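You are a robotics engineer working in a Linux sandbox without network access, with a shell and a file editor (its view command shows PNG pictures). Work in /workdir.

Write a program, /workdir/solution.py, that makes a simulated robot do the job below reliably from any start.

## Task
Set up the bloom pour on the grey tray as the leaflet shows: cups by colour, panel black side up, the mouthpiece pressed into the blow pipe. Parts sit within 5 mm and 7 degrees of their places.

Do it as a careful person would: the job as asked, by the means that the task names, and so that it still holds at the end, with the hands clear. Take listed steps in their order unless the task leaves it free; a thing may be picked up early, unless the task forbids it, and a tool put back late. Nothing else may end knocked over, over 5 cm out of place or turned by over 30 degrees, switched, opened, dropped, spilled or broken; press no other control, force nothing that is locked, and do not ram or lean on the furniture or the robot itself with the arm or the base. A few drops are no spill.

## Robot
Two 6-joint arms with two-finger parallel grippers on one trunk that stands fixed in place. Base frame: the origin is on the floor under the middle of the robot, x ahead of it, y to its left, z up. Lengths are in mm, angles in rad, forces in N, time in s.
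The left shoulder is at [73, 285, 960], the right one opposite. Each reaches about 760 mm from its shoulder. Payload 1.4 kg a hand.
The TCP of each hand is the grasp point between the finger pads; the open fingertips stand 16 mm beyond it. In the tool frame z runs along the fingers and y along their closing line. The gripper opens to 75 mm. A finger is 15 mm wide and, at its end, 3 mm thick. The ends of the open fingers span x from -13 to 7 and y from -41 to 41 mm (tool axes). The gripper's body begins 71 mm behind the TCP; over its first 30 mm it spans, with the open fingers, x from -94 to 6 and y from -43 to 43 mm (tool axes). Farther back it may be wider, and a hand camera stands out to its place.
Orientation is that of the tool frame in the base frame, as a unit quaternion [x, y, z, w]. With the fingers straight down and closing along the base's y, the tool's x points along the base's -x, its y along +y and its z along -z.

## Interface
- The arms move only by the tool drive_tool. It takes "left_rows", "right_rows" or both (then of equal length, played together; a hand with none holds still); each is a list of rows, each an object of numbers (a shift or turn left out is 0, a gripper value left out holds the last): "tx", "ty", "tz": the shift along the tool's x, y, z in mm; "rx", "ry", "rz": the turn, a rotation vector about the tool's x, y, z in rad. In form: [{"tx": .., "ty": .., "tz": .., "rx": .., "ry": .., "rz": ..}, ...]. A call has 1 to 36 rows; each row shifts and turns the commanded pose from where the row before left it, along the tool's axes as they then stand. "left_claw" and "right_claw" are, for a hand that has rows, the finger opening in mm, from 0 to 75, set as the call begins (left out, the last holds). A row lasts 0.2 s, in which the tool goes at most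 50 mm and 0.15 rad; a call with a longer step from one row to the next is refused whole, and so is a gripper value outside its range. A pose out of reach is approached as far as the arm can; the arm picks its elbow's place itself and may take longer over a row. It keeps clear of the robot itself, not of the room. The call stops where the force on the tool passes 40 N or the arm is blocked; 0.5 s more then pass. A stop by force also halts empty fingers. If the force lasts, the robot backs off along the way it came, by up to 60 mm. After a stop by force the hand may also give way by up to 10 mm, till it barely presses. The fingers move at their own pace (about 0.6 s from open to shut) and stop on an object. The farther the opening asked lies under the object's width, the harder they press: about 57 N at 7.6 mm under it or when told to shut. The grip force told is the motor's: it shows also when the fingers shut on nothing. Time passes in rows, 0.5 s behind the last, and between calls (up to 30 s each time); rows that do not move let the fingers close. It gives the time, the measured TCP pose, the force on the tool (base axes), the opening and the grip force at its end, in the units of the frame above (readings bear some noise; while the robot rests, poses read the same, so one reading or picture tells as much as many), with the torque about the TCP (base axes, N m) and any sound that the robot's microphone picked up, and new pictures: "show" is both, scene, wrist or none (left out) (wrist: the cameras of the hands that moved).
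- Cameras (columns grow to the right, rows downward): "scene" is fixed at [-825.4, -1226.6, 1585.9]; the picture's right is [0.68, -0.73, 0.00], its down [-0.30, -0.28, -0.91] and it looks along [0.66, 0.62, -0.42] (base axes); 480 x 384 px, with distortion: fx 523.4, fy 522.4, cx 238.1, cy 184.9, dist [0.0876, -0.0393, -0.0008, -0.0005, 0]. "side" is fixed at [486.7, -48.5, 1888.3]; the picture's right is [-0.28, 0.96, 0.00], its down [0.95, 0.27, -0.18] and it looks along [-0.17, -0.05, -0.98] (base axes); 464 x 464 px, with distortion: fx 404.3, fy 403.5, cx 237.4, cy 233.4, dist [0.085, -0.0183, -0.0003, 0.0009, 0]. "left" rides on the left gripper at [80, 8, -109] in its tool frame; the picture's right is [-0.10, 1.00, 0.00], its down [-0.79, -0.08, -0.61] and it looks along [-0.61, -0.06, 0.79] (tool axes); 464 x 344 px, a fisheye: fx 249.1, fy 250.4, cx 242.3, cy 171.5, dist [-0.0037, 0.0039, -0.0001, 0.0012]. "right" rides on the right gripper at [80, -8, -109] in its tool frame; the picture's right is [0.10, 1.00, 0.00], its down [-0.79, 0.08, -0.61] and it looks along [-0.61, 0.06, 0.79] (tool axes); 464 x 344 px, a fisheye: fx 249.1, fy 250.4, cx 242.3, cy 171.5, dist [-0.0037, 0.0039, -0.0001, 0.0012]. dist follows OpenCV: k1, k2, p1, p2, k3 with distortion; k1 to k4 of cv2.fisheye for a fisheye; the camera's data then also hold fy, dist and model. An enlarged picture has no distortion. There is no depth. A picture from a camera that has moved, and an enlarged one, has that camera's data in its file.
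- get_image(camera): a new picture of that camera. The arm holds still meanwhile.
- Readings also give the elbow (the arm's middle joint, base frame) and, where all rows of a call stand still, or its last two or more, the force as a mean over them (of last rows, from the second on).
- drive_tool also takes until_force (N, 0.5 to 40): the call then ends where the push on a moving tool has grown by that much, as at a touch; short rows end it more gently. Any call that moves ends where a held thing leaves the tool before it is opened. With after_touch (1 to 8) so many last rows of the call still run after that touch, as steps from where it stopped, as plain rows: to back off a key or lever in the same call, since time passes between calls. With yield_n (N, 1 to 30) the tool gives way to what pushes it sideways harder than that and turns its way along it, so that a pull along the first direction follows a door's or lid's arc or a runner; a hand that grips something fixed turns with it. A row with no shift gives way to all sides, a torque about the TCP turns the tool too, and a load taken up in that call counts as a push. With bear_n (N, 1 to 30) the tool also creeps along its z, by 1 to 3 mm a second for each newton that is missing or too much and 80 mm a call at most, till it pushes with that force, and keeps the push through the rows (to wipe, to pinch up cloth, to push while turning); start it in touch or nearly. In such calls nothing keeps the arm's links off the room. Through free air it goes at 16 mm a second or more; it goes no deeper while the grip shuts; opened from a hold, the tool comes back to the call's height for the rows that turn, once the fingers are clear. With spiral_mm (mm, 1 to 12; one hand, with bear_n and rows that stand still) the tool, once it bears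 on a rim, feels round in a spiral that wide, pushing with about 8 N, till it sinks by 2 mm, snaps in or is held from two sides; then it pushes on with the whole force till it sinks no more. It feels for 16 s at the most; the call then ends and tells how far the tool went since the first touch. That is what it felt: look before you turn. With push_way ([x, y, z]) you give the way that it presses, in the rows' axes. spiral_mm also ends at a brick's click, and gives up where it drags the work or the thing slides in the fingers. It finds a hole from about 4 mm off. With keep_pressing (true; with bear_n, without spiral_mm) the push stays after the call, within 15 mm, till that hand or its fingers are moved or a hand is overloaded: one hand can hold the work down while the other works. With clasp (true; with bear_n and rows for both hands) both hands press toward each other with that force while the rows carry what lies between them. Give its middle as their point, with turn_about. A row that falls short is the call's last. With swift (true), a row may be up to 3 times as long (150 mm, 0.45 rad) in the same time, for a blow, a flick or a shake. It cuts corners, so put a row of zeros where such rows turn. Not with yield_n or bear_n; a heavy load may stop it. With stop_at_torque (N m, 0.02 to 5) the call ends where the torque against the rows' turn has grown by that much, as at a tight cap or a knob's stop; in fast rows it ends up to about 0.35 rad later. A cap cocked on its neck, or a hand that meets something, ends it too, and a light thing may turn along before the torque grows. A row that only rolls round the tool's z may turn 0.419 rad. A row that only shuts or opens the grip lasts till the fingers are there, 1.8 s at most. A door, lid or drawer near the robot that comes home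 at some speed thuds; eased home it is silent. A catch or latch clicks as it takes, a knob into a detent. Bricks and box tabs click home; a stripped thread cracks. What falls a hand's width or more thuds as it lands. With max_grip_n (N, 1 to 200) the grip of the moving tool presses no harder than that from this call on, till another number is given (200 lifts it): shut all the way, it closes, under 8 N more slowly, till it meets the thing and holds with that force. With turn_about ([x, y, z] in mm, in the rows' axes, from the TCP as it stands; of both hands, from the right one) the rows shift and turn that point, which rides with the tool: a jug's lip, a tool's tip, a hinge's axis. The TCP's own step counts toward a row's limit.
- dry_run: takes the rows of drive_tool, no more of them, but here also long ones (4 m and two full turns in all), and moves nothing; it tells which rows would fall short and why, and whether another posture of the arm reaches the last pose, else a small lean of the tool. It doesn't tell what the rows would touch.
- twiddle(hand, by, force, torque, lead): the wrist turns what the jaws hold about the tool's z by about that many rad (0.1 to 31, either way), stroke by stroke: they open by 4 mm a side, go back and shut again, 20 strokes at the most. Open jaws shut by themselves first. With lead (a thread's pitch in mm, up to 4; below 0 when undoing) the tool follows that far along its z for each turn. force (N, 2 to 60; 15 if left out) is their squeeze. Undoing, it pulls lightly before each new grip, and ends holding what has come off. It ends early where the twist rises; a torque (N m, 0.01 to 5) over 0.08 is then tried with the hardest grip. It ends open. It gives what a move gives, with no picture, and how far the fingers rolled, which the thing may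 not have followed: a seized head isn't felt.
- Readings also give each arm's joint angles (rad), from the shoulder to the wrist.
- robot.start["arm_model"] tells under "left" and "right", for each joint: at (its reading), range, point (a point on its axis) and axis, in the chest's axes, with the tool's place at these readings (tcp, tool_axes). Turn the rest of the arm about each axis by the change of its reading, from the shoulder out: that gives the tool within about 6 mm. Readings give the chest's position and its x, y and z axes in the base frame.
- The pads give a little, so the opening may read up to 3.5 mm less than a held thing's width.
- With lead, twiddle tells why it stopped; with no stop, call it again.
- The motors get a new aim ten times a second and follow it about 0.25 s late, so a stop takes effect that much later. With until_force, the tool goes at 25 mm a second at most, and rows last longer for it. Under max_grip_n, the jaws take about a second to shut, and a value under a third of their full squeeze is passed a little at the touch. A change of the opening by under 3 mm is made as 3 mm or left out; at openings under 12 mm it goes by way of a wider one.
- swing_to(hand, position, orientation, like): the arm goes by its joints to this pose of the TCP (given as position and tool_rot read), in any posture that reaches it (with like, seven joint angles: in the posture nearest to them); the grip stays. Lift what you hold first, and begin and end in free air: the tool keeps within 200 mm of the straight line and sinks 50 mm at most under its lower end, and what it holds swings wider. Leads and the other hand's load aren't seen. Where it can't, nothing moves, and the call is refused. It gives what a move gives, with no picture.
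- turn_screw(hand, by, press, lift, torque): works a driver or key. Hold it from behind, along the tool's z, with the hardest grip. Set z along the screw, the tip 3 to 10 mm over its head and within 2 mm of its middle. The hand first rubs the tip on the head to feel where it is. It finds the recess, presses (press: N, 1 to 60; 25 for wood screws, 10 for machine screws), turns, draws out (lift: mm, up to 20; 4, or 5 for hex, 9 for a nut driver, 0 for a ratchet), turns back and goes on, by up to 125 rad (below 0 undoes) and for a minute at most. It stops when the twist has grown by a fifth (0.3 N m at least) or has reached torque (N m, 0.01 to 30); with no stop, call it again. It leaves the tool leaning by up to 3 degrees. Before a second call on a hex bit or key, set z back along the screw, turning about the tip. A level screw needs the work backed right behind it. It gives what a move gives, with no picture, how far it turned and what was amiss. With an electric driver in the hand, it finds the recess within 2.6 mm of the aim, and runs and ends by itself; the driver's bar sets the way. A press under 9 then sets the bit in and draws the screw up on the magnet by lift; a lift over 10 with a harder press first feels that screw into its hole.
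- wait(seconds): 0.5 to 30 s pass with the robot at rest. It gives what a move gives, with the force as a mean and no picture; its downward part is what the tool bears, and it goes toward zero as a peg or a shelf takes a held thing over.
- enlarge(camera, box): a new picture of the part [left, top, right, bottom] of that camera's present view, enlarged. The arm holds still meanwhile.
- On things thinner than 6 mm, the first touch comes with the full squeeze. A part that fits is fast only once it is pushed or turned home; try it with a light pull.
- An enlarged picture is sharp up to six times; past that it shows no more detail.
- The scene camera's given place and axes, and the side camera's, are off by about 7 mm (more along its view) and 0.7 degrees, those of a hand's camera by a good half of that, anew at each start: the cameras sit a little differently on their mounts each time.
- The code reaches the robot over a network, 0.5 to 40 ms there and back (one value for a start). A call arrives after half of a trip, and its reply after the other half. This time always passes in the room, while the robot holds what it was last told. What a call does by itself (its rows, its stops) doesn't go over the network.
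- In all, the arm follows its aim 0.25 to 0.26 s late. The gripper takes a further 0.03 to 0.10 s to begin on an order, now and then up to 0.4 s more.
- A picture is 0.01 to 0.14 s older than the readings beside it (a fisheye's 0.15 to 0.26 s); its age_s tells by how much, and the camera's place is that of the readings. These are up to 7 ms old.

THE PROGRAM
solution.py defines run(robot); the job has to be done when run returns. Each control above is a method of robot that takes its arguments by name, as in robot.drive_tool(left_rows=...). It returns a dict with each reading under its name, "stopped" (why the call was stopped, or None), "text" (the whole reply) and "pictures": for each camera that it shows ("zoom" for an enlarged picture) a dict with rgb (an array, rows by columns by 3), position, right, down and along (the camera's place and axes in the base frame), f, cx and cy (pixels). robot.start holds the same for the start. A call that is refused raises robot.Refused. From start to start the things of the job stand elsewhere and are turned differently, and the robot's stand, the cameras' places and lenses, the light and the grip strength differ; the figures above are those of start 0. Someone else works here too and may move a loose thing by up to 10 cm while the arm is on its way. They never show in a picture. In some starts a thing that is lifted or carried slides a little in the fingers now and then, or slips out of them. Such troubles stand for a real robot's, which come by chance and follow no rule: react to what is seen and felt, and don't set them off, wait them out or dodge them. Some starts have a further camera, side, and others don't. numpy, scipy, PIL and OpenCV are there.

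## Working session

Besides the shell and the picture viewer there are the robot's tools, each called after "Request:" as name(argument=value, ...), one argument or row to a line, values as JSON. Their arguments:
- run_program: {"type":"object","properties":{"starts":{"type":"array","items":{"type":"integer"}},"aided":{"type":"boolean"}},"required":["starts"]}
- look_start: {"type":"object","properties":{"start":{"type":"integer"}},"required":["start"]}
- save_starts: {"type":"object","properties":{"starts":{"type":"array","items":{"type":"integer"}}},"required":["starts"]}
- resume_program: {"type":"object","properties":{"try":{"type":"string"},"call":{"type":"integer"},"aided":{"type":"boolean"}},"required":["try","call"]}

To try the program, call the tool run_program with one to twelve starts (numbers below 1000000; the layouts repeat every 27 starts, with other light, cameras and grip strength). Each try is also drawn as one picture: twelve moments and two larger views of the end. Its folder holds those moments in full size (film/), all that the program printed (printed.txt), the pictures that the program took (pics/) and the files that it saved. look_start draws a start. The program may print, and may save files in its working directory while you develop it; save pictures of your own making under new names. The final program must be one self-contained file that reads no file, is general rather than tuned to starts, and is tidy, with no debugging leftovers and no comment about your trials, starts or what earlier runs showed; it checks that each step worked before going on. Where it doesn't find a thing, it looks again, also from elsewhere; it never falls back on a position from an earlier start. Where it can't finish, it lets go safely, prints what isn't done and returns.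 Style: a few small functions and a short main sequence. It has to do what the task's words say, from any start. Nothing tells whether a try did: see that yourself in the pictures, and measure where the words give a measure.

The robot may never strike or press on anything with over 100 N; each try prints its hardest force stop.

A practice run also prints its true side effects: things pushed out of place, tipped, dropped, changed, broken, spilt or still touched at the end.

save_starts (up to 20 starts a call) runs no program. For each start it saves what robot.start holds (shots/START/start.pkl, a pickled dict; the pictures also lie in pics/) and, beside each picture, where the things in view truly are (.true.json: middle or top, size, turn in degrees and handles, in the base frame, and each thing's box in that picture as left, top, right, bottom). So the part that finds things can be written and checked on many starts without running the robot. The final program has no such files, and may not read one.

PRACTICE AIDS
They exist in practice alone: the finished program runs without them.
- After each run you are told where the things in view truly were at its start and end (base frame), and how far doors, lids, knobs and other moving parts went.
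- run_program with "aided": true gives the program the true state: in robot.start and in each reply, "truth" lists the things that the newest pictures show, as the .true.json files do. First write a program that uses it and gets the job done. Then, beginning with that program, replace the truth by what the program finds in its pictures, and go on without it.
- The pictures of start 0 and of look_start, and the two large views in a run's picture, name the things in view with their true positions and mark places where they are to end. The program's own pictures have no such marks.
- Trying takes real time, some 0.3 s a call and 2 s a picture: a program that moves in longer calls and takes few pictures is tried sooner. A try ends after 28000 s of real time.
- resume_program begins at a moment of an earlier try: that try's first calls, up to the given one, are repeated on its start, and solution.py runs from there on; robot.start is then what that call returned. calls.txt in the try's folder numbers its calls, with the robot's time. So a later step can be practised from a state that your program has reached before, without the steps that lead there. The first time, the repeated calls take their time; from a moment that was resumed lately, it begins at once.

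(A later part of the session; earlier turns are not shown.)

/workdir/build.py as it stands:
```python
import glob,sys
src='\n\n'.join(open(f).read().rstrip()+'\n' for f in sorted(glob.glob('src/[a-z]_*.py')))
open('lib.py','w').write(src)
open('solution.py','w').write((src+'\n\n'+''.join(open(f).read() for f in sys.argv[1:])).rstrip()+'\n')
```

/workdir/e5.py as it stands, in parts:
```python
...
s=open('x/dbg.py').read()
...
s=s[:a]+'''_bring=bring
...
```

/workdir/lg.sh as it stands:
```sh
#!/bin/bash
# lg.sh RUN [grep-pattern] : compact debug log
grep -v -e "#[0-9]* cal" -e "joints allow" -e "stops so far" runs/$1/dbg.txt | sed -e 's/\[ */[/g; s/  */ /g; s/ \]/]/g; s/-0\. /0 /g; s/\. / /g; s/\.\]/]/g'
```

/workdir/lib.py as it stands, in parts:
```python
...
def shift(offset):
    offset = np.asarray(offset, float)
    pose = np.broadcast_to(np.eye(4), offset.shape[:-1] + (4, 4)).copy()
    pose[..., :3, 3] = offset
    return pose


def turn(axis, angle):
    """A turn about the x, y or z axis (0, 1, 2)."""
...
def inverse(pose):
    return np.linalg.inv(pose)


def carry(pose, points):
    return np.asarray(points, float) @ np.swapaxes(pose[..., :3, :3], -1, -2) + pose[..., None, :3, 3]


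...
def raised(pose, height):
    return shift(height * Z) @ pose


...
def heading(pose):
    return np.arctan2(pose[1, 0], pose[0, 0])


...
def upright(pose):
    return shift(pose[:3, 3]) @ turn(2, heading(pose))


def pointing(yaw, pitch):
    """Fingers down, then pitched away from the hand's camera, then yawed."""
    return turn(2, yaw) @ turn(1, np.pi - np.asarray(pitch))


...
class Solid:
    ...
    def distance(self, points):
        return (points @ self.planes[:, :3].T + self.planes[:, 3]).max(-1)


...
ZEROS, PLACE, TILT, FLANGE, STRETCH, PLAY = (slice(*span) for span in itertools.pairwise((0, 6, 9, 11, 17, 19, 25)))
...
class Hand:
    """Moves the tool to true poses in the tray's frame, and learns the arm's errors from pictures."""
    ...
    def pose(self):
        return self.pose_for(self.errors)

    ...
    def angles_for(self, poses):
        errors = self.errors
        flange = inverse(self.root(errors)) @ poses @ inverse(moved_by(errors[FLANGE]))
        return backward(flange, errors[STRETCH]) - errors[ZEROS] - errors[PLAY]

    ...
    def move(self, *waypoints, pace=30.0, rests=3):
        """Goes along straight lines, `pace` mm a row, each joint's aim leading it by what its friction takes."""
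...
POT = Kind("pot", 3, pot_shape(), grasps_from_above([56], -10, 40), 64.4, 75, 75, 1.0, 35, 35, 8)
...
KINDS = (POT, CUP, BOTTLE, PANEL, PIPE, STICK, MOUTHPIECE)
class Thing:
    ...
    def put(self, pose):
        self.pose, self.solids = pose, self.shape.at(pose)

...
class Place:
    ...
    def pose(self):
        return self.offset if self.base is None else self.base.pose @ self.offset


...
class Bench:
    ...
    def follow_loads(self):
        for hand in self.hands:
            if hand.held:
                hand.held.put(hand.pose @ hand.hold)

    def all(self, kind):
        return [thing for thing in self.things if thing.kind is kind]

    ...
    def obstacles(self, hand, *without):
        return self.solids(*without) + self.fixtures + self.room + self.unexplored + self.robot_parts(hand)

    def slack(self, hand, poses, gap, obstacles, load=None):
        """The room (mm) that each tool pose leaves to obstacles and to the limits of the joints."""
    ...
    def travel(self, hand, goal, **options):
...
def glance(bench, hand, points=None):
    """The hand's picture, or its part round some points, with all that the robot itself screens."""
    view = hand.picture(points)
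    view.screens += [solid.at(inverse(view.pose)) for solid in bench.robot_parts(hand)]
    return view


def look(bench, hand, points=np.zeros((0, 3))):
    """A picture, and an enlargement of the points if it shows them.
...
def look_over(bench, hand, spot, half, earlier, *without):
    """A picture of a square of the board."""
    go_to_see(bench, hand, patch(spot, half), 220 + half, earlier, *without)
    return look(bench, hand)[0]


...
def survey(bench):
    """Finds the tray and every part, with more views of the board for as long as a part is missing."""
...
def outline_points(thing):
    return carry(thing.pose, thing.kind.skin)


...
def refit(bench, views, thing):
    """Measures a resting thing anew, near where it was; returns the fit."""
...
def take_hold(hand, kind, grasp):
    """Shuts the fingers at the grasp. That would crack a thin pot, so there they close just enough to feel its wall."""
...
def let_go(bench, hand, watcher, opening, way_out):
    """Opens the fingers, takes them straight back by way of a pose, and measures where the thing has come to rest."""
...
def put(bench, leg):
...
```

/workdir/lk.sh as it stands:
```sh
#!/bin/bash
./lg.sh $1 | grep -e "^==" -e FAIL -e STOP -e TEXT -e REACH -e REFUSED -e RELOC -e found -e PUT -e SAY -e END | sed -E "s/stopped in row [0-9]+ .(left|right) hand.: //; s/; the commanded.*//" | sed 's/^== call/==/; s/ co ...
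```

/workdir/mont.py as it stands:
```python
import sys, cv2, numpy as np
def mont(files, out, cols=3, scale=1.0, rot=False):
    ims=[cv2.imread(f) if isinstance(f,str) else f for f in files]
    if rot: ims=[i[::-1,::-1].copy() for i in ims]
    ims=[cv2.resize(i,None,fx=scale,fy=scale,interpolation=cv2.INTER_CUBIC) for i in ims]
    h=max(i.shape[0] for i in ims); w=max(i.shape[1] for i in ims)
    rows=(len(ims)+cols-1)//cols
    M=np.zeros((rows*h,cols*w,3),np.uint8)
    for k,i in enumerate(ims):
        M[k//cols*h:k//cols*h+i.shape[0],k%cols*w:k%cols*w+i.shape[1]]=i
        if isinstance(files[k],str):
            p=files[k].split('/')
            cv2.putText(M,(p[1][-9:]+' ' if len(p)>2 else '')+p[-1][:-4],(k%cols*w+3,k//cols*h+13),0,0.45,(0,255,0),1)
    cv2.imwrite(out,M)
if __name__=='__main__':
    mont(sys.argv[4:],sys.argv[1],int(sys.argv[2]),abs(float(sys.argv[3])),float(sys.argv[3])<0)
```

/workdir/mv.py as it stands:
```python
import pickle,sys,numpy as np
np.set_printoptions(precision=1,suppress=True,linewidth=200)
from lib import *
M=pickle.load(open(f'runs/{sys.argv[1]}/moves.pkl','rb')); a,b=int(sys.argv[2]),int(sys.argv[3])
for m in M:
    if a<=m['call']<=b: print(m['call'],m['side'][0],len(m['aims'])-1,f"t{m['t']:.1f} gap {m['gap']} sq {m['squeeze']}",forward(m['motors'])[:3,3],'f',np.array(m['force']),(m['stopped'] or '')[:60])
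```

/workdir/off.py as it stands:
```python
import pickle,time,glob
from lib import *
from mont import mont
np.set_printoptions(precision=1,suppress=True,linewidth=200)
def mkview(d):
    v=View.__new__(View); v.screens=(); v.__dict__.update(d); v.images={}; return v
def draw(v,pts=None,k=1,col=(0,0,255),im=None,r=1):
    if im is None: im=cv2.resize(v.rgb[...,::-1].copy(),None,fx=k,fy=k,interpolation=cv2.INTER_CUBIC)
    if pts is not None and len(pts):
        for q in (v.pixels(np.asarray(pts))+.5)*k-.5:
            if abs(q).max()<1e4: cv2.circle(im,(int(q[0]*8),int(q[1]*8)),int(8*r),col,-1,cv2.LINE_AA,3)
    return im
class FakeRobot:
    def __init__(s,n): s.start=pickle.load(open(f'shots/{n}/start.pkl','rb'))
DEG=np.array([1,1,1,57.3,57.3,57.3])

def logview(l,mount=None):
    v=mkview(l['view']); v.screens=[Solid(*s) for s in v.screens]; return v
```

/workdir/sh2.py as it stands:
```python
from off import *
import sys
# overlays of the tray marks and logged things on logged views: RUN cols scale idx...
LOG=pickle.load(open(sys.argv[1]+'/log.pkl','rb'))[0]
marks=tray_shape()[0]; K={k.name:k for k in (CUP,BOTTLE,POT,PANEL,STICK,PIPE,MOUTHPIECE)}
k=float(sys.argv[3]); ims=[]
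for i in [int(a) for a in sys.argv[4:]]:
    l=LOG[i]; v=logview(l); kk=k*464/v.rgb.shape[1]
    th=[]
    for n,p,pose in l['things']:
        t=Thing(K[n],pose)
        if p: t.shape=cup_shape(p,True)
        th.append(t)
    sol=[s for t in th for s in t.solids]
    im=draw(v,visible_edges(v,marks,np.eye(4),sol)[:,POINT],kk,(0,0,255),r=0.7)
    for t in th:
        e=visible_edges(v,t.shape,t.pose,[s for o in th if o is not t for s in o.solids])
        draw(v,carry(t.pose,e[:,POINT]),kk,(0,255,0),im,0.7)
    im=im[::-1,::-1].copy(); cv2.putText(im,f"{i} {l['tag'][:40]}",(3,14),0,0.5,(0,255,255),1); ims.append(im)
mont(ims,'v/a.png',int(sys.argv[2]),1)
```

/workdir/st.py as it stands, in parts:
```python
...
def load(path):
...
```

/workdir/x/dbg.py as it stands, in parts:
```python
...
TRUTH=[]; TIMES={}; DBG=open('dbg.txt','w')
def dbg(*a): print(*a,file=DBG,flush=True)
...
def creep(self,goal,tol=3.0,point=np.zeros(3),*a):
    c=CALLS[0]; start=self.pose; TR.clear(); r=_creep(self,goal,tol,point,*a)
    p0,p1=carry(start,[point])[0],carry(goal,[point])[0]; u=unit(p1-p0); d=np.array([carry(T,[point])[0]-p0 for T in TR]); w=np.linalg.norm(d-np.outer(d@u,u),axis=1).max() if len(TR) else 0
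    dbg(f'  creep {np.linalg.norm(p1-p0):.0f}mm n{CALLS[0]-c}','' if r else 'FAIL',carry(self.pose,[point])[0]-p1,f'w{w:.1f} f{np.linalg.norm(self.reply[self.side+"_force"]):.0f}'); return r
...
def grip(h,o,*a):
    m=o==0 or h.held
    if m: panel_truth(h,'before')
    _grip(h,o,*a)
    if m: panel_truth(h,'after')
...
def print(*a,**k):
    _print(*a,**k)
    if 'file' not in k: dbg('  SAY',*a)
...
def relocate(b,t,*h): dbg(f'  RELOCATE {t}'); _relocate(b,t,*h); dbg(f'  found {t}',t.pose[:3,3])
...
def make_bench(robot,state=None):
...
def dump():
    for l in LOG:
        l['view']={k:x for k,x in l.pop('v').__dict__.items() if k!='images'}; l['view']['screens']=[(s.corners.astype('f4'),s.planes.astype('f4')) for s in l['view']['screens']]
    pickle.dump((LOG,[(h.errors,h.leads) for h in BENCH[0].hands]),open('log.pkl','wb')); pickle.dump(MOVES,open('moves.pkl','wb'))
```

```bash
cd /workdir && cat > pp.py <<'EOF'
from off import *
import sys
K={k.name:k for k in KINDS}
run,call=sys.argv[1],int(sys.argv[2])
M=pickle.load(open(f'runs/{run}/moves.pkl','rb')); m=[m for m in M if m['call']==call][0]
f=max((f for f in glob.glob(f'runs/{run}/state*.pkl') if int(f.split('state')[1][:-4])<call),key=lambda f:int(f.split('state')[1][:-4]))
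st=pickle.load(open(f,'rb'))
class R: start=st['start']
h=Hand(R,m['side']); h.__dict__.update(st['hands'][m['side']=='right'])
th=[Thing(K[n],p) for n,_,p,_ in st['things']]
for i,a in enumerate(m['aims']):
    h.angles=a; T=h.pose
    if i==0: me=min(th,key=lambda t:np.linalg.norm(t.pose[:2,3]-T[:2,3])); hold=inverse(T)@raised(me.pose,T[2,3]-56)
    pts=carry(T@hold,me.kind.skin); d=[(min(s.distance(pts).min() for s in t.solids),str(t)) for t in th if t is not me]
    print(i,T[:3,3],f'yaw {np.degrees(heading(T)):.0f} pitch {np.degrees(np.arccos(-T[2,2])):.0f} bottom {pts[:,2].min():.0f}','%.0f %s'%min(d))
h.angles=m['motors']; print('end',h.pose[:3,3])
EOF
python pp.py 050_start0 450; python pp.py 050_start13 635; cat x/s5.py | head -50
```

```text
0 [137.  235.8 106.2] yaw 87 pitch 2 bottom 51 44 cup
1 [136.7 237.  127. ] yaw 87 pitch 2 bottom 72 43 cup
2 [135.9 237.9 150.5] yaw 87 pitch 2 bottom 95 45 cup
3 [135.  238.2 173.9] yaw 87 pitch 2 bottom 119 63 cup
4 [115.9 207.3 165.3] yaw 93 pitch 1 bottom 110 54 cup
5 [102.1 181.2 164.8] yaw 98 pitch 1 bottom 109 36 bottle
6 [ 89.6 154.6 157.4] yaw 103 pitch 0 bottom 101 16 bottle
7 [ 75.9 128.6 157.2] yaw 109 pitch 0 bottom 101 20 bottle
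8 [ 62.2 102.6 156.9] yaw 114 pitch 1 bottom 100 18 bottle
9 [ 48.6  76.5 156.5] yaw 119 pitch 1 bottom 100 13 bottle
10 [ 34.7  50.1 155.9] yaw 125 pitch 1 bottom 100 33 bottle
11 [ 20.7  23.7 155.3] yaw 130 pitch 1 bottom 99 44 cup
12 [  6.7  -2.6 154.6] yaw 135 pitch 1 bottom 98 43 cup
13 [  4.2   0.2 123.8] yaw 135 pitch 1 bottom 67 42 cup
14 [  3.8   0.6 100.5] yaw 135 pitch 1 bottom 44 44 cup
15 [ 3.4  0.9 77.2] yaw 135 pitch 1 bottom 21 44 cup
16 [ 3.4  0.9 77.2] yaw 135 pitch 1 bottom 21 44 cup
17 [ 3.4  0.9 77.2] yaw 135 pitch 1 bottom 21 44 cup
18 [ 3.4  0.9 77.2] yaw 135 pitch 1 bottom 21 44 cup
end [ 36.8  55.  158.2]
0 [107.6 365.8 107.3] yaw 180 pitch 2 bottom 53 60 panel
1 [ 86.3 354.9 110.9] yaw 173 pitch 1 bottom 55 35 panel
2 [ 72.4 347.2 123.6] yaw 167 pitch 0 bottom 67 20 panel
3 [ 59.7 339.8 136. ] yaw 161 pitch 0 bottom 80 25 panel
4 [ 47.  332.5 148.5] yaw 155 pitch 0 bottom 92 35 panel
5 [ 36.6 306.2 146. ] yaw 155 pitch 1 bottom 90 32 panel
6 [ 21.4 281.  144.4] yaw 154 pitch 1 bottom 89 29 panel
7 [  6.3 255.9 143. ] yaw 153 pitch 1 bottom 87 28 panel
8 [ -8.9 230.7 141.6] yaw 153 pitch 1 bottom 86 26 panel
9 [-24.  205.6 140.3] yaw 152 pitch 1 bottom 84 25 panel
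10 [-39.1 180.6 139.1] yaw 151 pitch 1 bottom 83 24 panel
11 [-54.2 155.5 138.1] yaw 150 pitch 1 bottom 82 22 panel
12 [-69.2 130.5 137.1] yaw 149 pitch 1 bottom 81 22 panel
13 [-82.7 104.5 132.8] yaw 148 pitch 1 bottom 76 44 panel
14 [-76.8  82.3 120.4] yaw 142 pitch 2 bottom 64 46 pot
15 [-77.3  63.7 104.1] yaw 138 pitch 2 bottom 48 31 pot
16 [-77.9  45.1  87.9] yaw 134 pitch 1 bottom 32 18 pot
17 [-77.9  45.1  87.9] yaw 134 pitch 1 bottom 32 18 pot
18 [-77.9  45.1  87.9] yaw 134 pitch 1 bottom 32 18 pot
19 [-77.9  45.1  87.9] yaw 134 pitch 1 bottom 32 18 pot
end [-76.  119.5 135.4]
CR=[]
wrap(Hand,'follow_readings',lambda r,h,a: 'crack' in h.reply['text'] and CR.append(1))
def true_pot(h,t):
    o=np.r_[np.round((np.array([47.7,73.1])-BENCH[0].hands[1].errors[PLACE][:2])/50)*50+(342.3,-3.1),729]
    return min((x for x in TRUTH if 'pot' in x['name']),key=lambda x:np.linalg.norm(t.pose[:3,3]+o-x['centre']))
def pose_for(bench,h,t,rel,pitch,z):
    y0=true_pot(h,t)['yaw']+rel
    T=np.array([shift(t.pose[:3,3]*(1,1,0)+z*Z)@pointing(np.radians(y0+k),np.radians(pitch)) for k in range(0,360,30)])
    ok=np.minimum(bench.slack(h,T,75,bench.obstacles(h,t)),bench.slack(h,raised(T,35),75,bench.obstacles(h,t)))
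    return T[np.argmax(ok-2*np.abs(h.angles_for(T)[:,5])-3*np.array([way_length(h.pose,x) for x in T])/280)]
def shut(h,gap,rows):
    t0=h.reply['time_s']; s=h.play([h.aim]*rows,**{h.side+'_claw':gap}); return s,h.reply['time_s']-t0
def run(robot):
  bench=make_bench(robot); rng=np.random.default_rng(int(abs(robot.start['left_position'][0])*100)); TAB={}
  try:
    for h in bench.hands[::-1]: h.move(h.rest,rests=0)
    survey(bench); T1=time.time()
    for k,t in enumerate(sorted(bench.all(POT),key=lambda t:-t.pose[1,3])):
      h=bench.hands[0 if t.pose[1,3]>0 else 1]; bench.park(bench.other(h)); h.grip(75); CR.clear()
      try:
        look_over(bench,h,t.pose[:2,3],60,[])
        while not CR and time.time()-T1<(k+1)*SPAN:
          rel,pitch,gap0=CONDS[rng.integers(len(CONDS))]
          bench.travel(h,raised(pose_for(bench,h,t,rel,pitch,56),30))
          if not refit(bench,look(bench,h,outline_points(t)),t).good: relocate(bench,t); continue
          T=pose_for(bench,h,t,rel,pitch,56)
          if way_length(h.pose,raised(T,30))>30: continue
          h.creep(raised(T,22)); h.creep(T,1.5); out=[]
          for rep in range(10):
            frac,rows=(0,0,0.4,-0.3)[rng.integers(4)],(1,3)[rng.integers(2)]; gap=gap0+frac
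            h.nudge(h.angles_for(T@shift(Y*(-1)**rep*0.8))); h.leads=0.75*usual_leads(h.angles); h.slacken()
            s,dt=shut(h,gap,rows); q=h.squeeze; g1=h.gap
            h.reply=robot.wait(seconds=0.8); CALLS[0]+=1; CR.extend([1]*('crack' in h.reply['text']))
            g=f"{gap}r{rows}z{h.pose[2,3]:.0f}:{q*10:.0f}{'S' if s else ''}({dt:.1f})>{h.squeeze*10:.0f}/{g1},{h.gap}"; dbg('  C',rel,pitch,g)
            odd=abs(h.gap-h.squeeze/7.5-round(gap))>0.55 or dt>1.75 and not s
            shut(h,75,1); TAB[frac!=0,rows]=TAB.get((frac!=0,rows),0)+np.array([1,bool(s),odd,bool(CR)])
            if odd or CR: out.append(g)
            if CR: out.append('CRACK'); break
          if out: print(f'pot{k} rel{rel} p{pitch}:',' '.join(out))
          h.creep(raised(T,30))
      except Trouble as e: print(repr(e))
  except Exception as e: traceback.print_exc(limit=-2)
  print({k:v.tolist() for k,v in TAB.items()})
SPAN=300
CONDS=[(15,0,64),(15,0,65),(0,0,65),(15,20,64),(8,0,64)]
```

```bash
cd /workdir && for r in 044_start0 044_start2 044_start4 044_start7 047_start0 047_start4 047_start7 047_start13 050_start0 050_start4 050_start7 050_start13; do echo -n "$r: "; ./lg.sh $r | awk '/^==/{k=$6; if($7=="cup")k="c"; else k=substr(k,1,2); n=0} / hold /{n++; if(n==1){gsub(/[\[\]]/," "); printf "%s(%.0f,%.0f,%.0f) ",k,$4,$6,$8}}'; echo; done; ./lg.sh 050_start4 | grep -B14 "not lifted" | cut -c1-150
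```

```text
044_start0: c(0,0,0) c(0,0,0) c(0,0,0) c(0,0,-0) c(1,-0,0) c(-1,-1,-0) c(1,-0,0) c(-0,-0,0) bo(-0,0,0) po(-0,-1,-0) po(2,-1,-0) po(1,-2,0) 
044_start2: c(1,0,0) c(-0,0,-0) c(0,-0,-0) c(-0,-1,0) c(0,-0,-0) c(-0,0,0) c(1,-0,0) bo(0,-0,1) 
044_start4: c(-0,-0,-0) c(-1,-0,0) c(-0,-0,0) c(0,-0,0) c(0,-1,0) bo(-2,-0,0) po(1,-1,-0) po(0,0,0) po(-1,-0,2) pa(-0,-1,0) pa(1,8,-0) 
044_start7: c(-2,0,-0) c(-0,0,0) c(-0,0,0) c(0,-1,0) c(-1,1,1) c(0,-0,-0) bo(8,6,-1) po(0,-1,-0) po(-1,-1,-0) po(1,-0,-0) pa(2,5,1) st(0,0,-0) st(-3,0,-11) 
047_start0: c(1,0,0) c(-0,-1,0) c(-0,-1,0) c(-1,0,-0) c(0,-0,0) c(0,-0,0) bo(1,-0,1) po(0,-2,-0) 
047_start4: c(0,0,0) c(-1,-1,-0) c(-0,0,-0) c(2,-0,0) c(-1,-1,0) bo(-2,-0,-0) po(0,-1,0) po(0,-1,-0) po(-2,0,1) pa(0,-2,0) st(0,0,1) st(0,0,0) 
047_start7: c(-1,-1,-0) c(-0,0,0) c(-0,-1,1) c(1,0,0) c(1,0,0) c(-0,0,0) bo(0,0,-0) po(0,-2,0) po(0,-1,0) po(-0,-4,-0) pa(-0,3,1) pa(-1,7,1) st(-0,0,-0) st(0,0,0) st(-0,0,-0) st(-0,0,-0) st(0,0,0) 
047_start13: c(5,-0,-0) c(-0,-0,0) c(-0,-0,-0) c(-1,-1,0) c(0,-1,0) c(0,-1,0) c(-0,-1,-0) bo(1,-0,-1) bo(-0,-0,-0) 
050_start0: c(-0,-1,-0) c(2,-1,-1) c(-1,-1,0) c(1,-0,0) c(-0,-0,1) c(-0,-0,0) bo(1,0,1) 
050_start4: c(-1,-2,0) c(-0,0,-0) c(-2,-1,-0) c(0,0,0) c(0,-0,-0) bo(-0,0,-0) po(-3,0,1) po(-1,-1,-0) po(-2,1,1) pa(2,1,-0) st(-0,0,-0) st(0,0,0) st(0,0,0) st(0,0,0) st(0,0,0) st(0,0,0) pi(-1,-1,-2) mo(-1,-0,-1) 
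050_start7: c(-1,-1,-0) c(1,0,0) c(0,-0,0) c(0,0,0) c(1,0,0) c(0,0,-0) bo(-0,-0,-0) po(0,-1,0) po(-0,-1,-0) po(-0,-1,0) pa(1,2,1) pa(-2,8,2) st(0,0,0) st(-0,0,-1) st(-0,0,-1) st(-0,0,-0) st(-0,-0,-0) pi(2,0,0) mo(-1,1,-2) 
050_start13: c(1,-2,-0) c(-0,-0,0) c(-0,-0,-0) c(0,-0,0) c(0,0,0) c(2,-2,0) c(-1,-1,0) bo(-1,0,-1) po(2,-3,-0) po(1,-2,0) 
 grip 22 -> 21.6 0.1N z 294.2
 #111 refit stick 145/0.92 [0.2 0 0.1 -0.1 0.3 -0] -> [140.9 -191.6 -0.1] yaw 0 lean 0.4 ERR[-0.5 0.4 -0.1]
 creep 6mm n2 [0 -0.6 1.1] w1.6 f12
 creep 66mm n11 [0.7 -0.4 2.3] w4.6 f15
 #112 refit stick 71/1.00 [0.2 -0.1 0 -0.2 0.6 -0.2] -> [141.5 -192.8 0.6] yaw 0 lean 0.6 ERR[0.4 -0.6 0.6]
 creep 2mm n1 [-0.2 -0.3 0.2] w0.4 f10
 grip 0 -> 1.1 56.6N z 89.9
 took 1.1 56.6N z 90
 creep 45mm n27 FAIL [-4.1 2.7 -11.4] w5.9 f6
 creep 34mm n9 [0.8 0.1 -1.1] w3.1 f11
 grip 22 -> 22.1 0.1N z 89.1
 creep 1mm n2 [-0.4 -0.1 0.6] w3.2 f13
 creep 34mm n6 [0.4 0.2 0] w1.6 f13
 #114 refit stick 141/0.89 [0.1 -0.5 -0.1 -0.3 0.2 -0.4] -> [140.2 -192.2 0.1] yaw -0 lean 0.4 ERR[-1.3 0.1 0.1]
 SAY the stick was not lifted
```

```bash
cd /workdir && grep -l "not lifted\|left the tool" runs/*/printed.txt | while read f; do echo -n "${f:5:12} "; grep -h -o "the [a-z ]* was not lifted\|row [0-9]* ([a-z]* hand): the held" $f | sort | uniq -c | tr '\n' ';' | tr -s ' ' | cut -c1-150; echo; done; for r in 023_start7 024_start7 025_start7; do grep -n "POT = " runs/$r/solution.py | cut -c1-200; done; grep -h "  C " runs/048_start7/dbg.txt runs/049_start0/dbg.txt | awk '{split($4,a,/[r:z(]/); k=$2" p"$3" g"a[1]; n[k]++; s[k]+=a[4]} END{for(k in n) print k,n[k],s[k]/n[k]/10}' | sort | head -40
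```

```text
023_start7/p  2 row 9 (left hand): the held;

024_start7/p  2 row 7 (left hand): the held;

025_start7/p  1 row 6 (left hand): the held;

028_start9/p  2 the pot was not lifted;

040_start9/p  2 the stick was not lifted;

044_start0/p  1 the black cup was not lifted; 2 the white cup was not lifted;

044_start2/p  2 the pink cup was not lifted; 1 the pot was not lifted;

044_start4/p  1 the panel was not lifted;

044_start7/p  1 the purple cup was not lifted; 1 the yellow cup was not lifted;

047_start4/p  1 the panel was not lifted;

050_start0/p  1 row 10 (left hand): the held;

050_start13/  1 row 13 (left hand): the held;

050_start4/p  1 the stick was not lifted;

927:POT = Kind("pot", 3, pot_shape(), grasps_from_above([61], 40), 66, 75, 75, 4, 35, 45, 8)
927:POT = Kind("pot", 3, pot_shape(), grasps_from_above([53], 40), 65, 75, 75, 4, 35, 45, 8)
927:POT = Kind("pot", 3, pot_shape(), grasps_from_above([53], 40), 65, 75, 75, 4, 35, 45, 8)
0 p0 g64.7 3 2.16667
0 p0 g65 10 1.44
0 p0 g65.4 5 1.3
15 p0 g63.7 6 2.05
15 p0 g64 5 1.02
15 p0 g64.4 1 1.4
15 p20 g63.7 2 1.7
15 p20 g64 3 0.8
15 p20 g64.4 5 1.16
```

```bash
cd /workdir && for r in 044_start0 044_start2 044_start7; do echo $r; ./lg.sh $r | grep -B9 "not lifted" | grep -v -e "#" | cut -c1-130 | head -24; done; ./lg.sh 040_start9 | grep -B9 "not lifted" | grep -v -e "#" | cut -c1-130 | head -24
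```

```text
044_start0
044_start2
044_start7
```

```bash
cd /workdir && for r in 044_start0 044_start2 044_start7 040_start9; do echo $r; ./lg.sh $r | grep -v "#" | grep -A4 "took" | awk '/took/{if(s~/FAIL|STOP/)print s; s=""} {s=s $0 ";"} END{if(s~/FAIL|STOP/)print s}' | cut -c1-330; done
```

```text
044_start0
 took 48.7 16.4N z 52; STOP 198 stopped in row 2 (right hand): the held thing left the tool; the commanded pose is now the measured one; creep 23mm n5 FAIL [0.7 -0.4 -0.8] w1.9 f2; creep 22mm n9 FAIL [1.6 0.3 14.2] w1.3 f19; grip 68 -> 67.9 0.2N z 67.7;--;
044_start2
044_start7
 took 0.0 58.8N z 119; creep 33mm n6 [0.3 0.2 1.1] w1.0 f3; creep 30mm n8 [0.3 -0.6 -1.2] w2.0 f9; creep 14mm n13 [0.5 0.5 2.4] w14.3 f11; creep 10mm n15 FAIL [2.4 3.5 4.7] w4.1 f7;
040_start9
 took 1.3 51.5N z 101; creep 33mm n15 FAIL [0.6 0.3 -27.1] w0.8 f11; creep 14mm n3 [-1.1 0.1 0.1] w1.1 f4; creep 3mm n1 [0.5 -0.2 1] w0.8 f2; creep 9mm n8 [0.1 0.3 2] w1.3 f7;
```

```bash
cd /workdir && ./lg.sh 044_start0 | grep -B8 -A12 "STOP 198" | cut -c1-170; python mv.py 044_start0 191 201 | cut -c1-90; cat runs/044_start2/printed.txt runs/044_start7/printed.txt | cut -c1-150; python sh2.py 2>&1 | tail -1; ls runs/050_start13/film | head -20
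```

```text
 grip 68 -> 67.6 0.0N z 292.3
 #40 refit black cup 305/0.80 [-0.1 -0.1 0.1 0 0 0] -> [-50.4 -305.4 -0.1] yaw 0 lean 0.1 ERR[0 -0.6 -0.1]
 creep 6mm n2 [-0.3 0 0] w1.2 f3
 creep 40mm n7 [-1.8 -0.2 -0.6] w1.9 f4
 #41 refit black cup 172/0.90 [0 0 0 0 0 0.1] -> [-49.4 -304.4 0.3] yaw 0 lean 0.2 ERR[0.9 0.5 0.3]
 creep 3mm n3 [-0.6 0.5 0.3] w2.3 f3
 grip 0 -> 48.7 16.4N z 52.4
 took 48.7 16.4N z 52
 STOP 198 stopped in row 2 (right hand): the held thing left the tool; the commanded pose is now the measured one
 creep 23mm n5 FAIL [0.7 -0.4 -0.8] w1.9 f2
 creep 22mm n9 FAIL [1.6 0.3 14.2] w1.3 f19
 grip 68 -> 67.9 0.2N z 67.7
 creep 16mm n4 [-1 -0.2 -1.2] w1.5 f4
 creep 23mm n5 [-0.5 0.1 -0.4] w2.6 f4
== call 221 t522 right black cup [-49.4 -304.4] -> [112 126 5] cost 14 yaw 75 pitch 30 h 52
 grip 68 -> 67.9 0.0N z 291.7
 #43 refit black cup 301/0.79 [0 0 0 0 0 2.8] -> [-42.2 -304.2 -0.4] yaw 5 lean 0.3 ERR[0.3 -0.3 -0.4]
 creep 10mm n4 [-0.6 -0.7 0.1] w1.0 f4
 creep 40mm n7 [0.6 -0.5 -0.3] w1.3 f3
 #44 refit black cup 175/0.91 [0 0 0 0 0 0] -> [-41.1 -304.6 -0] yaw 5 lean 0.2 ERR[1.3 -0.8 -0]
 creep 1mm n1 [-0.2 0.6 0] w0.6 f4
191 r 2 t247.9 gap 67.6 sq 0.1 [ 233.7  -12.9 -174.7] f [-0.7  0.6 -2. ] 
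192 r 2 t248.8 gap 67.6 sq 0.0 [ 231.2  -13.1 -175. ] f [-0.5 -0.7 -2.7] 
193 r 0 t249.6 gap 67.6 sq 0.1 [ 230.8  -13.6 -175.5] f [ 0.4  0.5 -0.4] 
194 r 3 t251.9 gap 48.7 sq 16.4 [ 229.9  -13.1 -175.9] f [-1.9 -1.1  0.7] 
195 r 2 t252.8 gap 48.7 sq 16.4 [ 229.3  -12.6 -174.3] f [ 0.3 -0.4 -4.6] 
196 r 2 t253.7 gap 48.7 sq 16.7 [ 231.   -13.  -168.5] f [ 0.6  0.2 -4.4] 
197 r 2 t254.6 gap 48.7 sq 16.2 [ 229.5  -12.6 -162.7] f [-1.6  0.  -4.2] 
198 r 2 t256.7 gap 30.7 sq 0.1 [ 231.8  -13.6 -152.5] f [ 0.8 -0.3 -1. ] stopped in row 2 
199 r 0 t257.4 gap 18.8 sq 0.0 [ 231.8  -13.6 -152.5] f [ 0.3 -0.7 -1.5] 
200 r 2 t258.4 gap 0.0 sq 43.9 [ 232.3  -13.7 -155.4] f [ 0.1 -0.4  2.2] 
201 r 2 t259.3 gap 0.0 sq 44.0 [ 230.5  -13.9 -159. ] f [ 0.3 -1.2  2.4] 
the pink cup was not lifted
the pink cup was not lifted
the pot was not lifted
Giving up: the pot was not found again
Not done: pot, panel, stick, pipe, mouthpiece
real 1282 cpu 143
the yellow cup was not lifted
the purple cup was not lifted
the right arm finds no free way
the stick does not go into its place
Giving up: the stick does not go into its place
Not done: stick, pipe, mouthpiece
real 2065 cpu 118
IndexError: list index out of range
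00_0s.png
01_26s.png
02_94s.png
03_121s.png
04_155s.png
05_218s.png
06_276s.png
07_381s.png
08_474s.png
09_585s.png
10_803s.png
11_815s.png
```

```bash
cd /workdir && cat > x/s6.py <<'EOF'
def origin(): return np.r_[np.round((np.array([47.7,73.1])-BENCH[0].hands[1].errors[PLACE][:2])/50)*50+(342.3,-3.1),729]
def true_pot(T,p): return min((x for x in T if 'pot' in x['name']),key=lambda x:np.linalg.norm(p+origin()-x['centre']))
def pose_for(bench,h,t,rel,pitch,z):
    y0=true_pot(TRUTH,t.pose[:3,3])['yaw']+rel
    T=np.array([shift(t.pose[:3,3]+z*Z)@pointing(np.radians(y0+k),np.radians(pitch)) for k in range(0,360,30)])
    ok=np.minimum(bench.slack(h,T,75,bench.obstacles(h,t)),bench.slack(h,raised(T,35),75,bench.obstacles(h,t)))
    return T[np.argmax(ok-4*np.abs(h.angles_for(T)[:,5]))]
def rel_state(h):
    x=true_pot(h.reply['truth'],h.pose[:3,3]); p=carry(inverse(h.pose),[np.array(x['centre'])-origin()])[0]
    return f"{p[0]:.0f},{p[1]:.0f},{p[2]:.0f}y{(np.degrees(heading(h.pose))-x['yaw']+15)%30-15:.0f}t{x.get('tilt',0)}q{h.squeeze}"
def run(robot):
  bench=make_bench(robot); rng=np.random.default_rng(int(abs(robot.start['left_position'][0])*100)); TAB={}
  try:
    for h in bench.hands[::-1]: h.move(h.rest,rests=0)
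    survey(bench); T1=time.time(); n=0
    for k,t in enumerate(sorted(bench.all(POT),key=lambda t:abs(t.pose[1,3]-200))[:2]):
      h=bench.hands[0]; h.grip(75)
      try:
        while time.time()-T1<SPAN:
          rel=(0,15)[n%2]; n+=1
          look_over(bench,h,t.pose[:2,3],60,[])
          if not refit(bench,look(bench,h,outline_points(t)),t).good: relocate(bench,t); continue
          T=pose_for(bench,h,t,rel,0,56); bench.travel(h,raised(T,35)); refit(bench,look(bench,h,outline_points(t)),t)
          T=pose_for(bench,h,t,rel,0,56); h.creep(raised(T,25)); h.creep(T,1.5); take_hold(h,POT,T)
          h.held,h.hold,t.steady=t,inverse(h.pose)@t.pose,False
          if not h.grips: h.held=None; h.grip(75); h.creep(raised(T,30)); continue
          h.creep(raised(T,35)); glance(bench,h); base=h.pose; out=[rel_state(h)]
          for rep in range(24):
            goal=base@turn(2,rng.uniform(-0.6,0.6)); goal[:3,3]=(rng.uniform(-60,40),(-70,90)[rep%2],rng.uniform(95,150))
            if bench.slack(h,goal[None],64,bench.obstacles(h,t))[0]<12: continue
            try: bench.travel(h,goal)
            except NoWay: continue
            except Trouble as e: out.append('LOST')
            out.append(rel_state(h)); TAB[rel]=TAB.get(rel,0)+np.array([1,not h.grips])
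            if not h.grips: break
          dbg('  E',rel,*out); print(rel,len(out)-1,out[0],*out[-3:])
          if h.grips:
            goal=base.copy(); goal[:3,3]=(-40,20,91); bench.travel(h,goal); h.creep(raised(goal,-30)); bench.follow_loads(); t.put(upright(t.pose)); let_go(bench,h,h,75,h.pose)
          else:
            bench.follow_loads(); h.grip(75); h.held=None; relocate(bench,t)
      except (Trouble,Lost) as e: print(repr(e)); bench.unexplored=[]
  except Exception as e: traceback.print_exc(limit=-2)
  print({k:v.tolist() for k,v in TAB.items()}); dump()
SPAN=700
EOF
python build.py x/dbg.py x/s6.py; sed -n 140,160p src/b_shapes.py
```

```text
def tray_shape():
    """The marks on the tray, and as a second shape its raised parts, which the hand keeps off."""
    marks, raised_parts = Shape(), Shape()
    holders = [(at, 27.8, 22.1, 20.0, PAINTS[paint]) for paint, at in RINGS.items()]
    for (x, y, _), outer, bore, top, tone in holders + [(BOTTLE_RING, 20.8, 15.0, 21.5, TEAL)]:
        marks.add(ring(outer, bore, top, tone), shift((x, y, 0)))
        raised_parts.add(Shape().body(lathe((outer, 0), (outer, top))), shift((x, y, 0)))
    socket = Shape().body(lathe((15, 0), (15, 39.7))).circle(15, 39.7, LIGHT, keep=far_side)
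    socket.circle(7.6, 37.5, LIGHT, True)
    for shape in (marks, raised_parts):
        shape.add(socket, shift(SOCKET))
    for at in DISCS:
        marks.add(Shape().circle(30.4, 9.4, LIGHT), shift(at))
        raised_parts.add(Shape().body(lathe((35, 0), (31, 9.4))), shift(at))
    for out in (1, -1):
        x, y = 150.4 * out, 165.4 * out
        marks.line((x, -y, RIM), (x, y, RIM), out * X, GREY, 12).line((-x, y, RIM), (x, y, RIM), out * Y, GREY, 12)
        raised_parts.body(box((x, -y, 0), (x - 8 * out, y, RIM))).body(box((-x, y, 0), (x, y - 8 * out, RIM)))
    return marks, raised_parts
```

```bash
cd /workdir && ./lk.sh 050_start4 260; ./lk.sh 050_start7 200 | tail -16
```

```text
== 34 t129 left purple cup [-50.1 -225] -> [112 0 5] c10 y-46 p20 h 52; P [0.8 0.2];
== 84 t234 left black cup [-50 -304.3] -> [112 126 5] c11 y-32 p30 h 52; P [1.1 0.3];
== 139 t329 left pink cup [-124.3 -304.5] -> [112 -63 5] c10 y-60 p20 h 52; RELOCATE pink cup; found pink cup [-49.1 -330.4 -1.4]; SAY things have been moved near the pink cup;
== 150 t364 left pink cup [-49.1 -330.4] -> [112 -63 5] c11 y-64 p30 h 52; P [0.4 0.4];
== 206 t457 left yellow cup [-124.7 -225.1] -> [112 -126 5] c11 y-59 p30 h 52; P [1 0.6];
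== 268 t564 left white cup [-145.9 -387.5] -> [112 63 5] c13 y-114 p40 h 52; creep 9mm n7 FAIL [-5.5 1.9 1.1] w11.8 f6; P [0.8 0.3];
== 337 t672 left bottle [78.5 -212.1] -> [35 128 5] c19 y-16 p50 h 42; P [0.8 0.1];
== 400 t790 left pot [100.1 239.8] -> [-82 -54 5] c7 y88 p0 h 56; P [1.7 0.2];
== 453 t890 right pot [44.3 -296.2] -> [-82 54 5] c10 y12 p30 h 56; P [2.3 0.4];
== 516 t1000 left pot [100.2 364.6] -> [6 0 5] c10 y76 p30 h 56; P [1.7 0];
== 575 t1075 right panel [-74.8 305] -> [-50 0 65] c20 y166 p78 h 3; P [2.6 0.3];
== 659 t1231 left stick [139.3 -192.1] -> [112.4 125.1 7.9] c36 y0 p40 h 88; creep 45mm n27 FAIL [-4.1 2.7 -11.4] w5.9 f6; SAY the stick was not lifted;
== 731 t1518 left stick [140.2 -192.2] -> [111.4 -0.5 7.7] c16 y-0 p50 h 110; creep 3mm n7 FAIL [-0.9 0 -5.6] w3.3 f5; P [1.7 0.8];
== 815 t1654 left stick [110.5 -1.3] -> [112.4 125.1 7.9] c17 y-90 p29 h 88; RELOCATE stick; found stick [111.1 127.4 7.9]; P [3.6 4.6];
== 888 t1760 left stick [139.1 -232.6] -> [111.3 63.4 8.1] c30 y0 p60 h 119; RELOCATE stick; found stick [111.9 59 8]; P [6.2 4.9];
== 965 t1868 right stick [138.5 -314.4] -> [111.9 -1 7.2] c23 y-0 p60 h 100; creep 1mm n8 FAIL [-2.5 -0.8 -6.4] w6.3 f5; creep 3mm n7 FAIL [-2.1 -2.3 -5.1] w12.3 f5; P [2.1 4.9];
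== 1081 t2035 right stick [138.8 -273.8] -> [111.9 -62.6 7.7] c15 y-0 p60 h 88; P [0.9 0.7];
== 1150 t2180 right stick [138.6 -355.1] -> [112 -126.9 7.9] c18 y-1 p50 h 110; creep 3mm n7 FAIL [0.7 0.9 2.6] w5.5 f1; P [1.1 1.6];
== 1224 t2356 right pipe [34.1 -390.6] -> [35 -132 5] c11 y2 p30 h 137; RELOCATE pipe; found pipe [37.2 -133 6.8]; P [1.8 1.7];
== 1289 t2498 right mouthpiece [108.3 -398.3] -> [34 -131.1 134.8] c13 y-76 p40 h 62; TEXT 1348 heard: snap; P [2.6 1.9]; SAY Giving up: not every cup sits in its place; SAY Not done: cup; END cup (-0.3,1.1|-86|0) (-1.3,-0.9|-87|0) (0.7,1.1|-90|0) (-0.3,-1.9|-

== 259 t542 right white cup [-150.9 -372.6] -> [-15 -75 5] c8 y48 p0 h 52; P [0.9 0.1];
== 307 t615 left white cup [-15.9 -74.7] -> [112 63 5] c8 y-125 p0 h 52; P [0.6 0.9];
== 364 t705 right bottle [-62.3 -404.8] -> [35 128 5] c16 y52 p30 h 42; creep 4mm n7 FAIL [0.6 0.3 -2.7] w3.7 f8; P [0.7 0.1];
== 433 t840 left pot [100 240.1] -> [6 0 5] c7 y58 p0 h 56; P [0.3 0.1];
== 485 t936 right pot [44.5 -296.9] -> [-82 -54 5] c8 y94 p10 h 56; P [1.8 0.1];
== 545 t1028 left pot [99.9 365.1] -> [-82 54 5] c8 y-0 p0 h 56; P [1.3 0.1];
== 596 t1084 right panel [-74.9 304.9] -> [-50 0 65] c20 y-27 p75 h 3; P [5.5 0.6];
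== 672 t1225 left panel [-46.8 4.5] -> [-50 0 65] c16 y17 p78 h 3; P [2.2 0.1];
== 748 t1383 right stick [138.8 -274.2] -> [111.5 126 7.7] c18 y-1 p60 h 100; creep 10mm n7 FAIL [3.6 2.3 13.9] w3.3 f3; creep 1mm n7 FAIL [-2.7 -1.7 -3.3] w7.5 f3; P [0.9 0.3];
== 860 t1588 right stick [139 -315] -> [111.4 63.1 7.8] c16 y0 p50 h 110; P [0.9 0.5];
== 945 t1717 right stick [139.2 -192.4] -> [112.7 0.5 7.7] c15 y0 p50 h 110; RELOCATE stick; found stick [113.8 -0.3 6.8]; P [2.4 1.1];
== 1024 t1833 right stick [139.1 -233.2] -> [111.7 -62.6 7.8] c11 y-0 p30 h 88; creep 3mm n8 FAIL [-2.3 -0.4 -2.9] w5.3 f12; P [1.3 0.4];
== 1110 t1931 right stick [139.1 -355.7] -> [113.1 -126.3 7.7] c11 y0 p20 h 100; P [0.4 0.4];
== 1195 t2096 right pipe [34.1 -391.6] -> [35 -132 5] c8 y28 p0 h 137; P [0.4 0.5];
== 1251 t2223 right mouthpiece [108.7 -399.5] -> [34.9 -131.8 132.7] c13 y-87 p40 h 62; TEXT 1304 heard: snap; P [2.2 0.7]; SAY The bloom pour is set up.; END cup (-0.3,1.1|-91|0) (-0.3,1.1|89|0) (-0.
```

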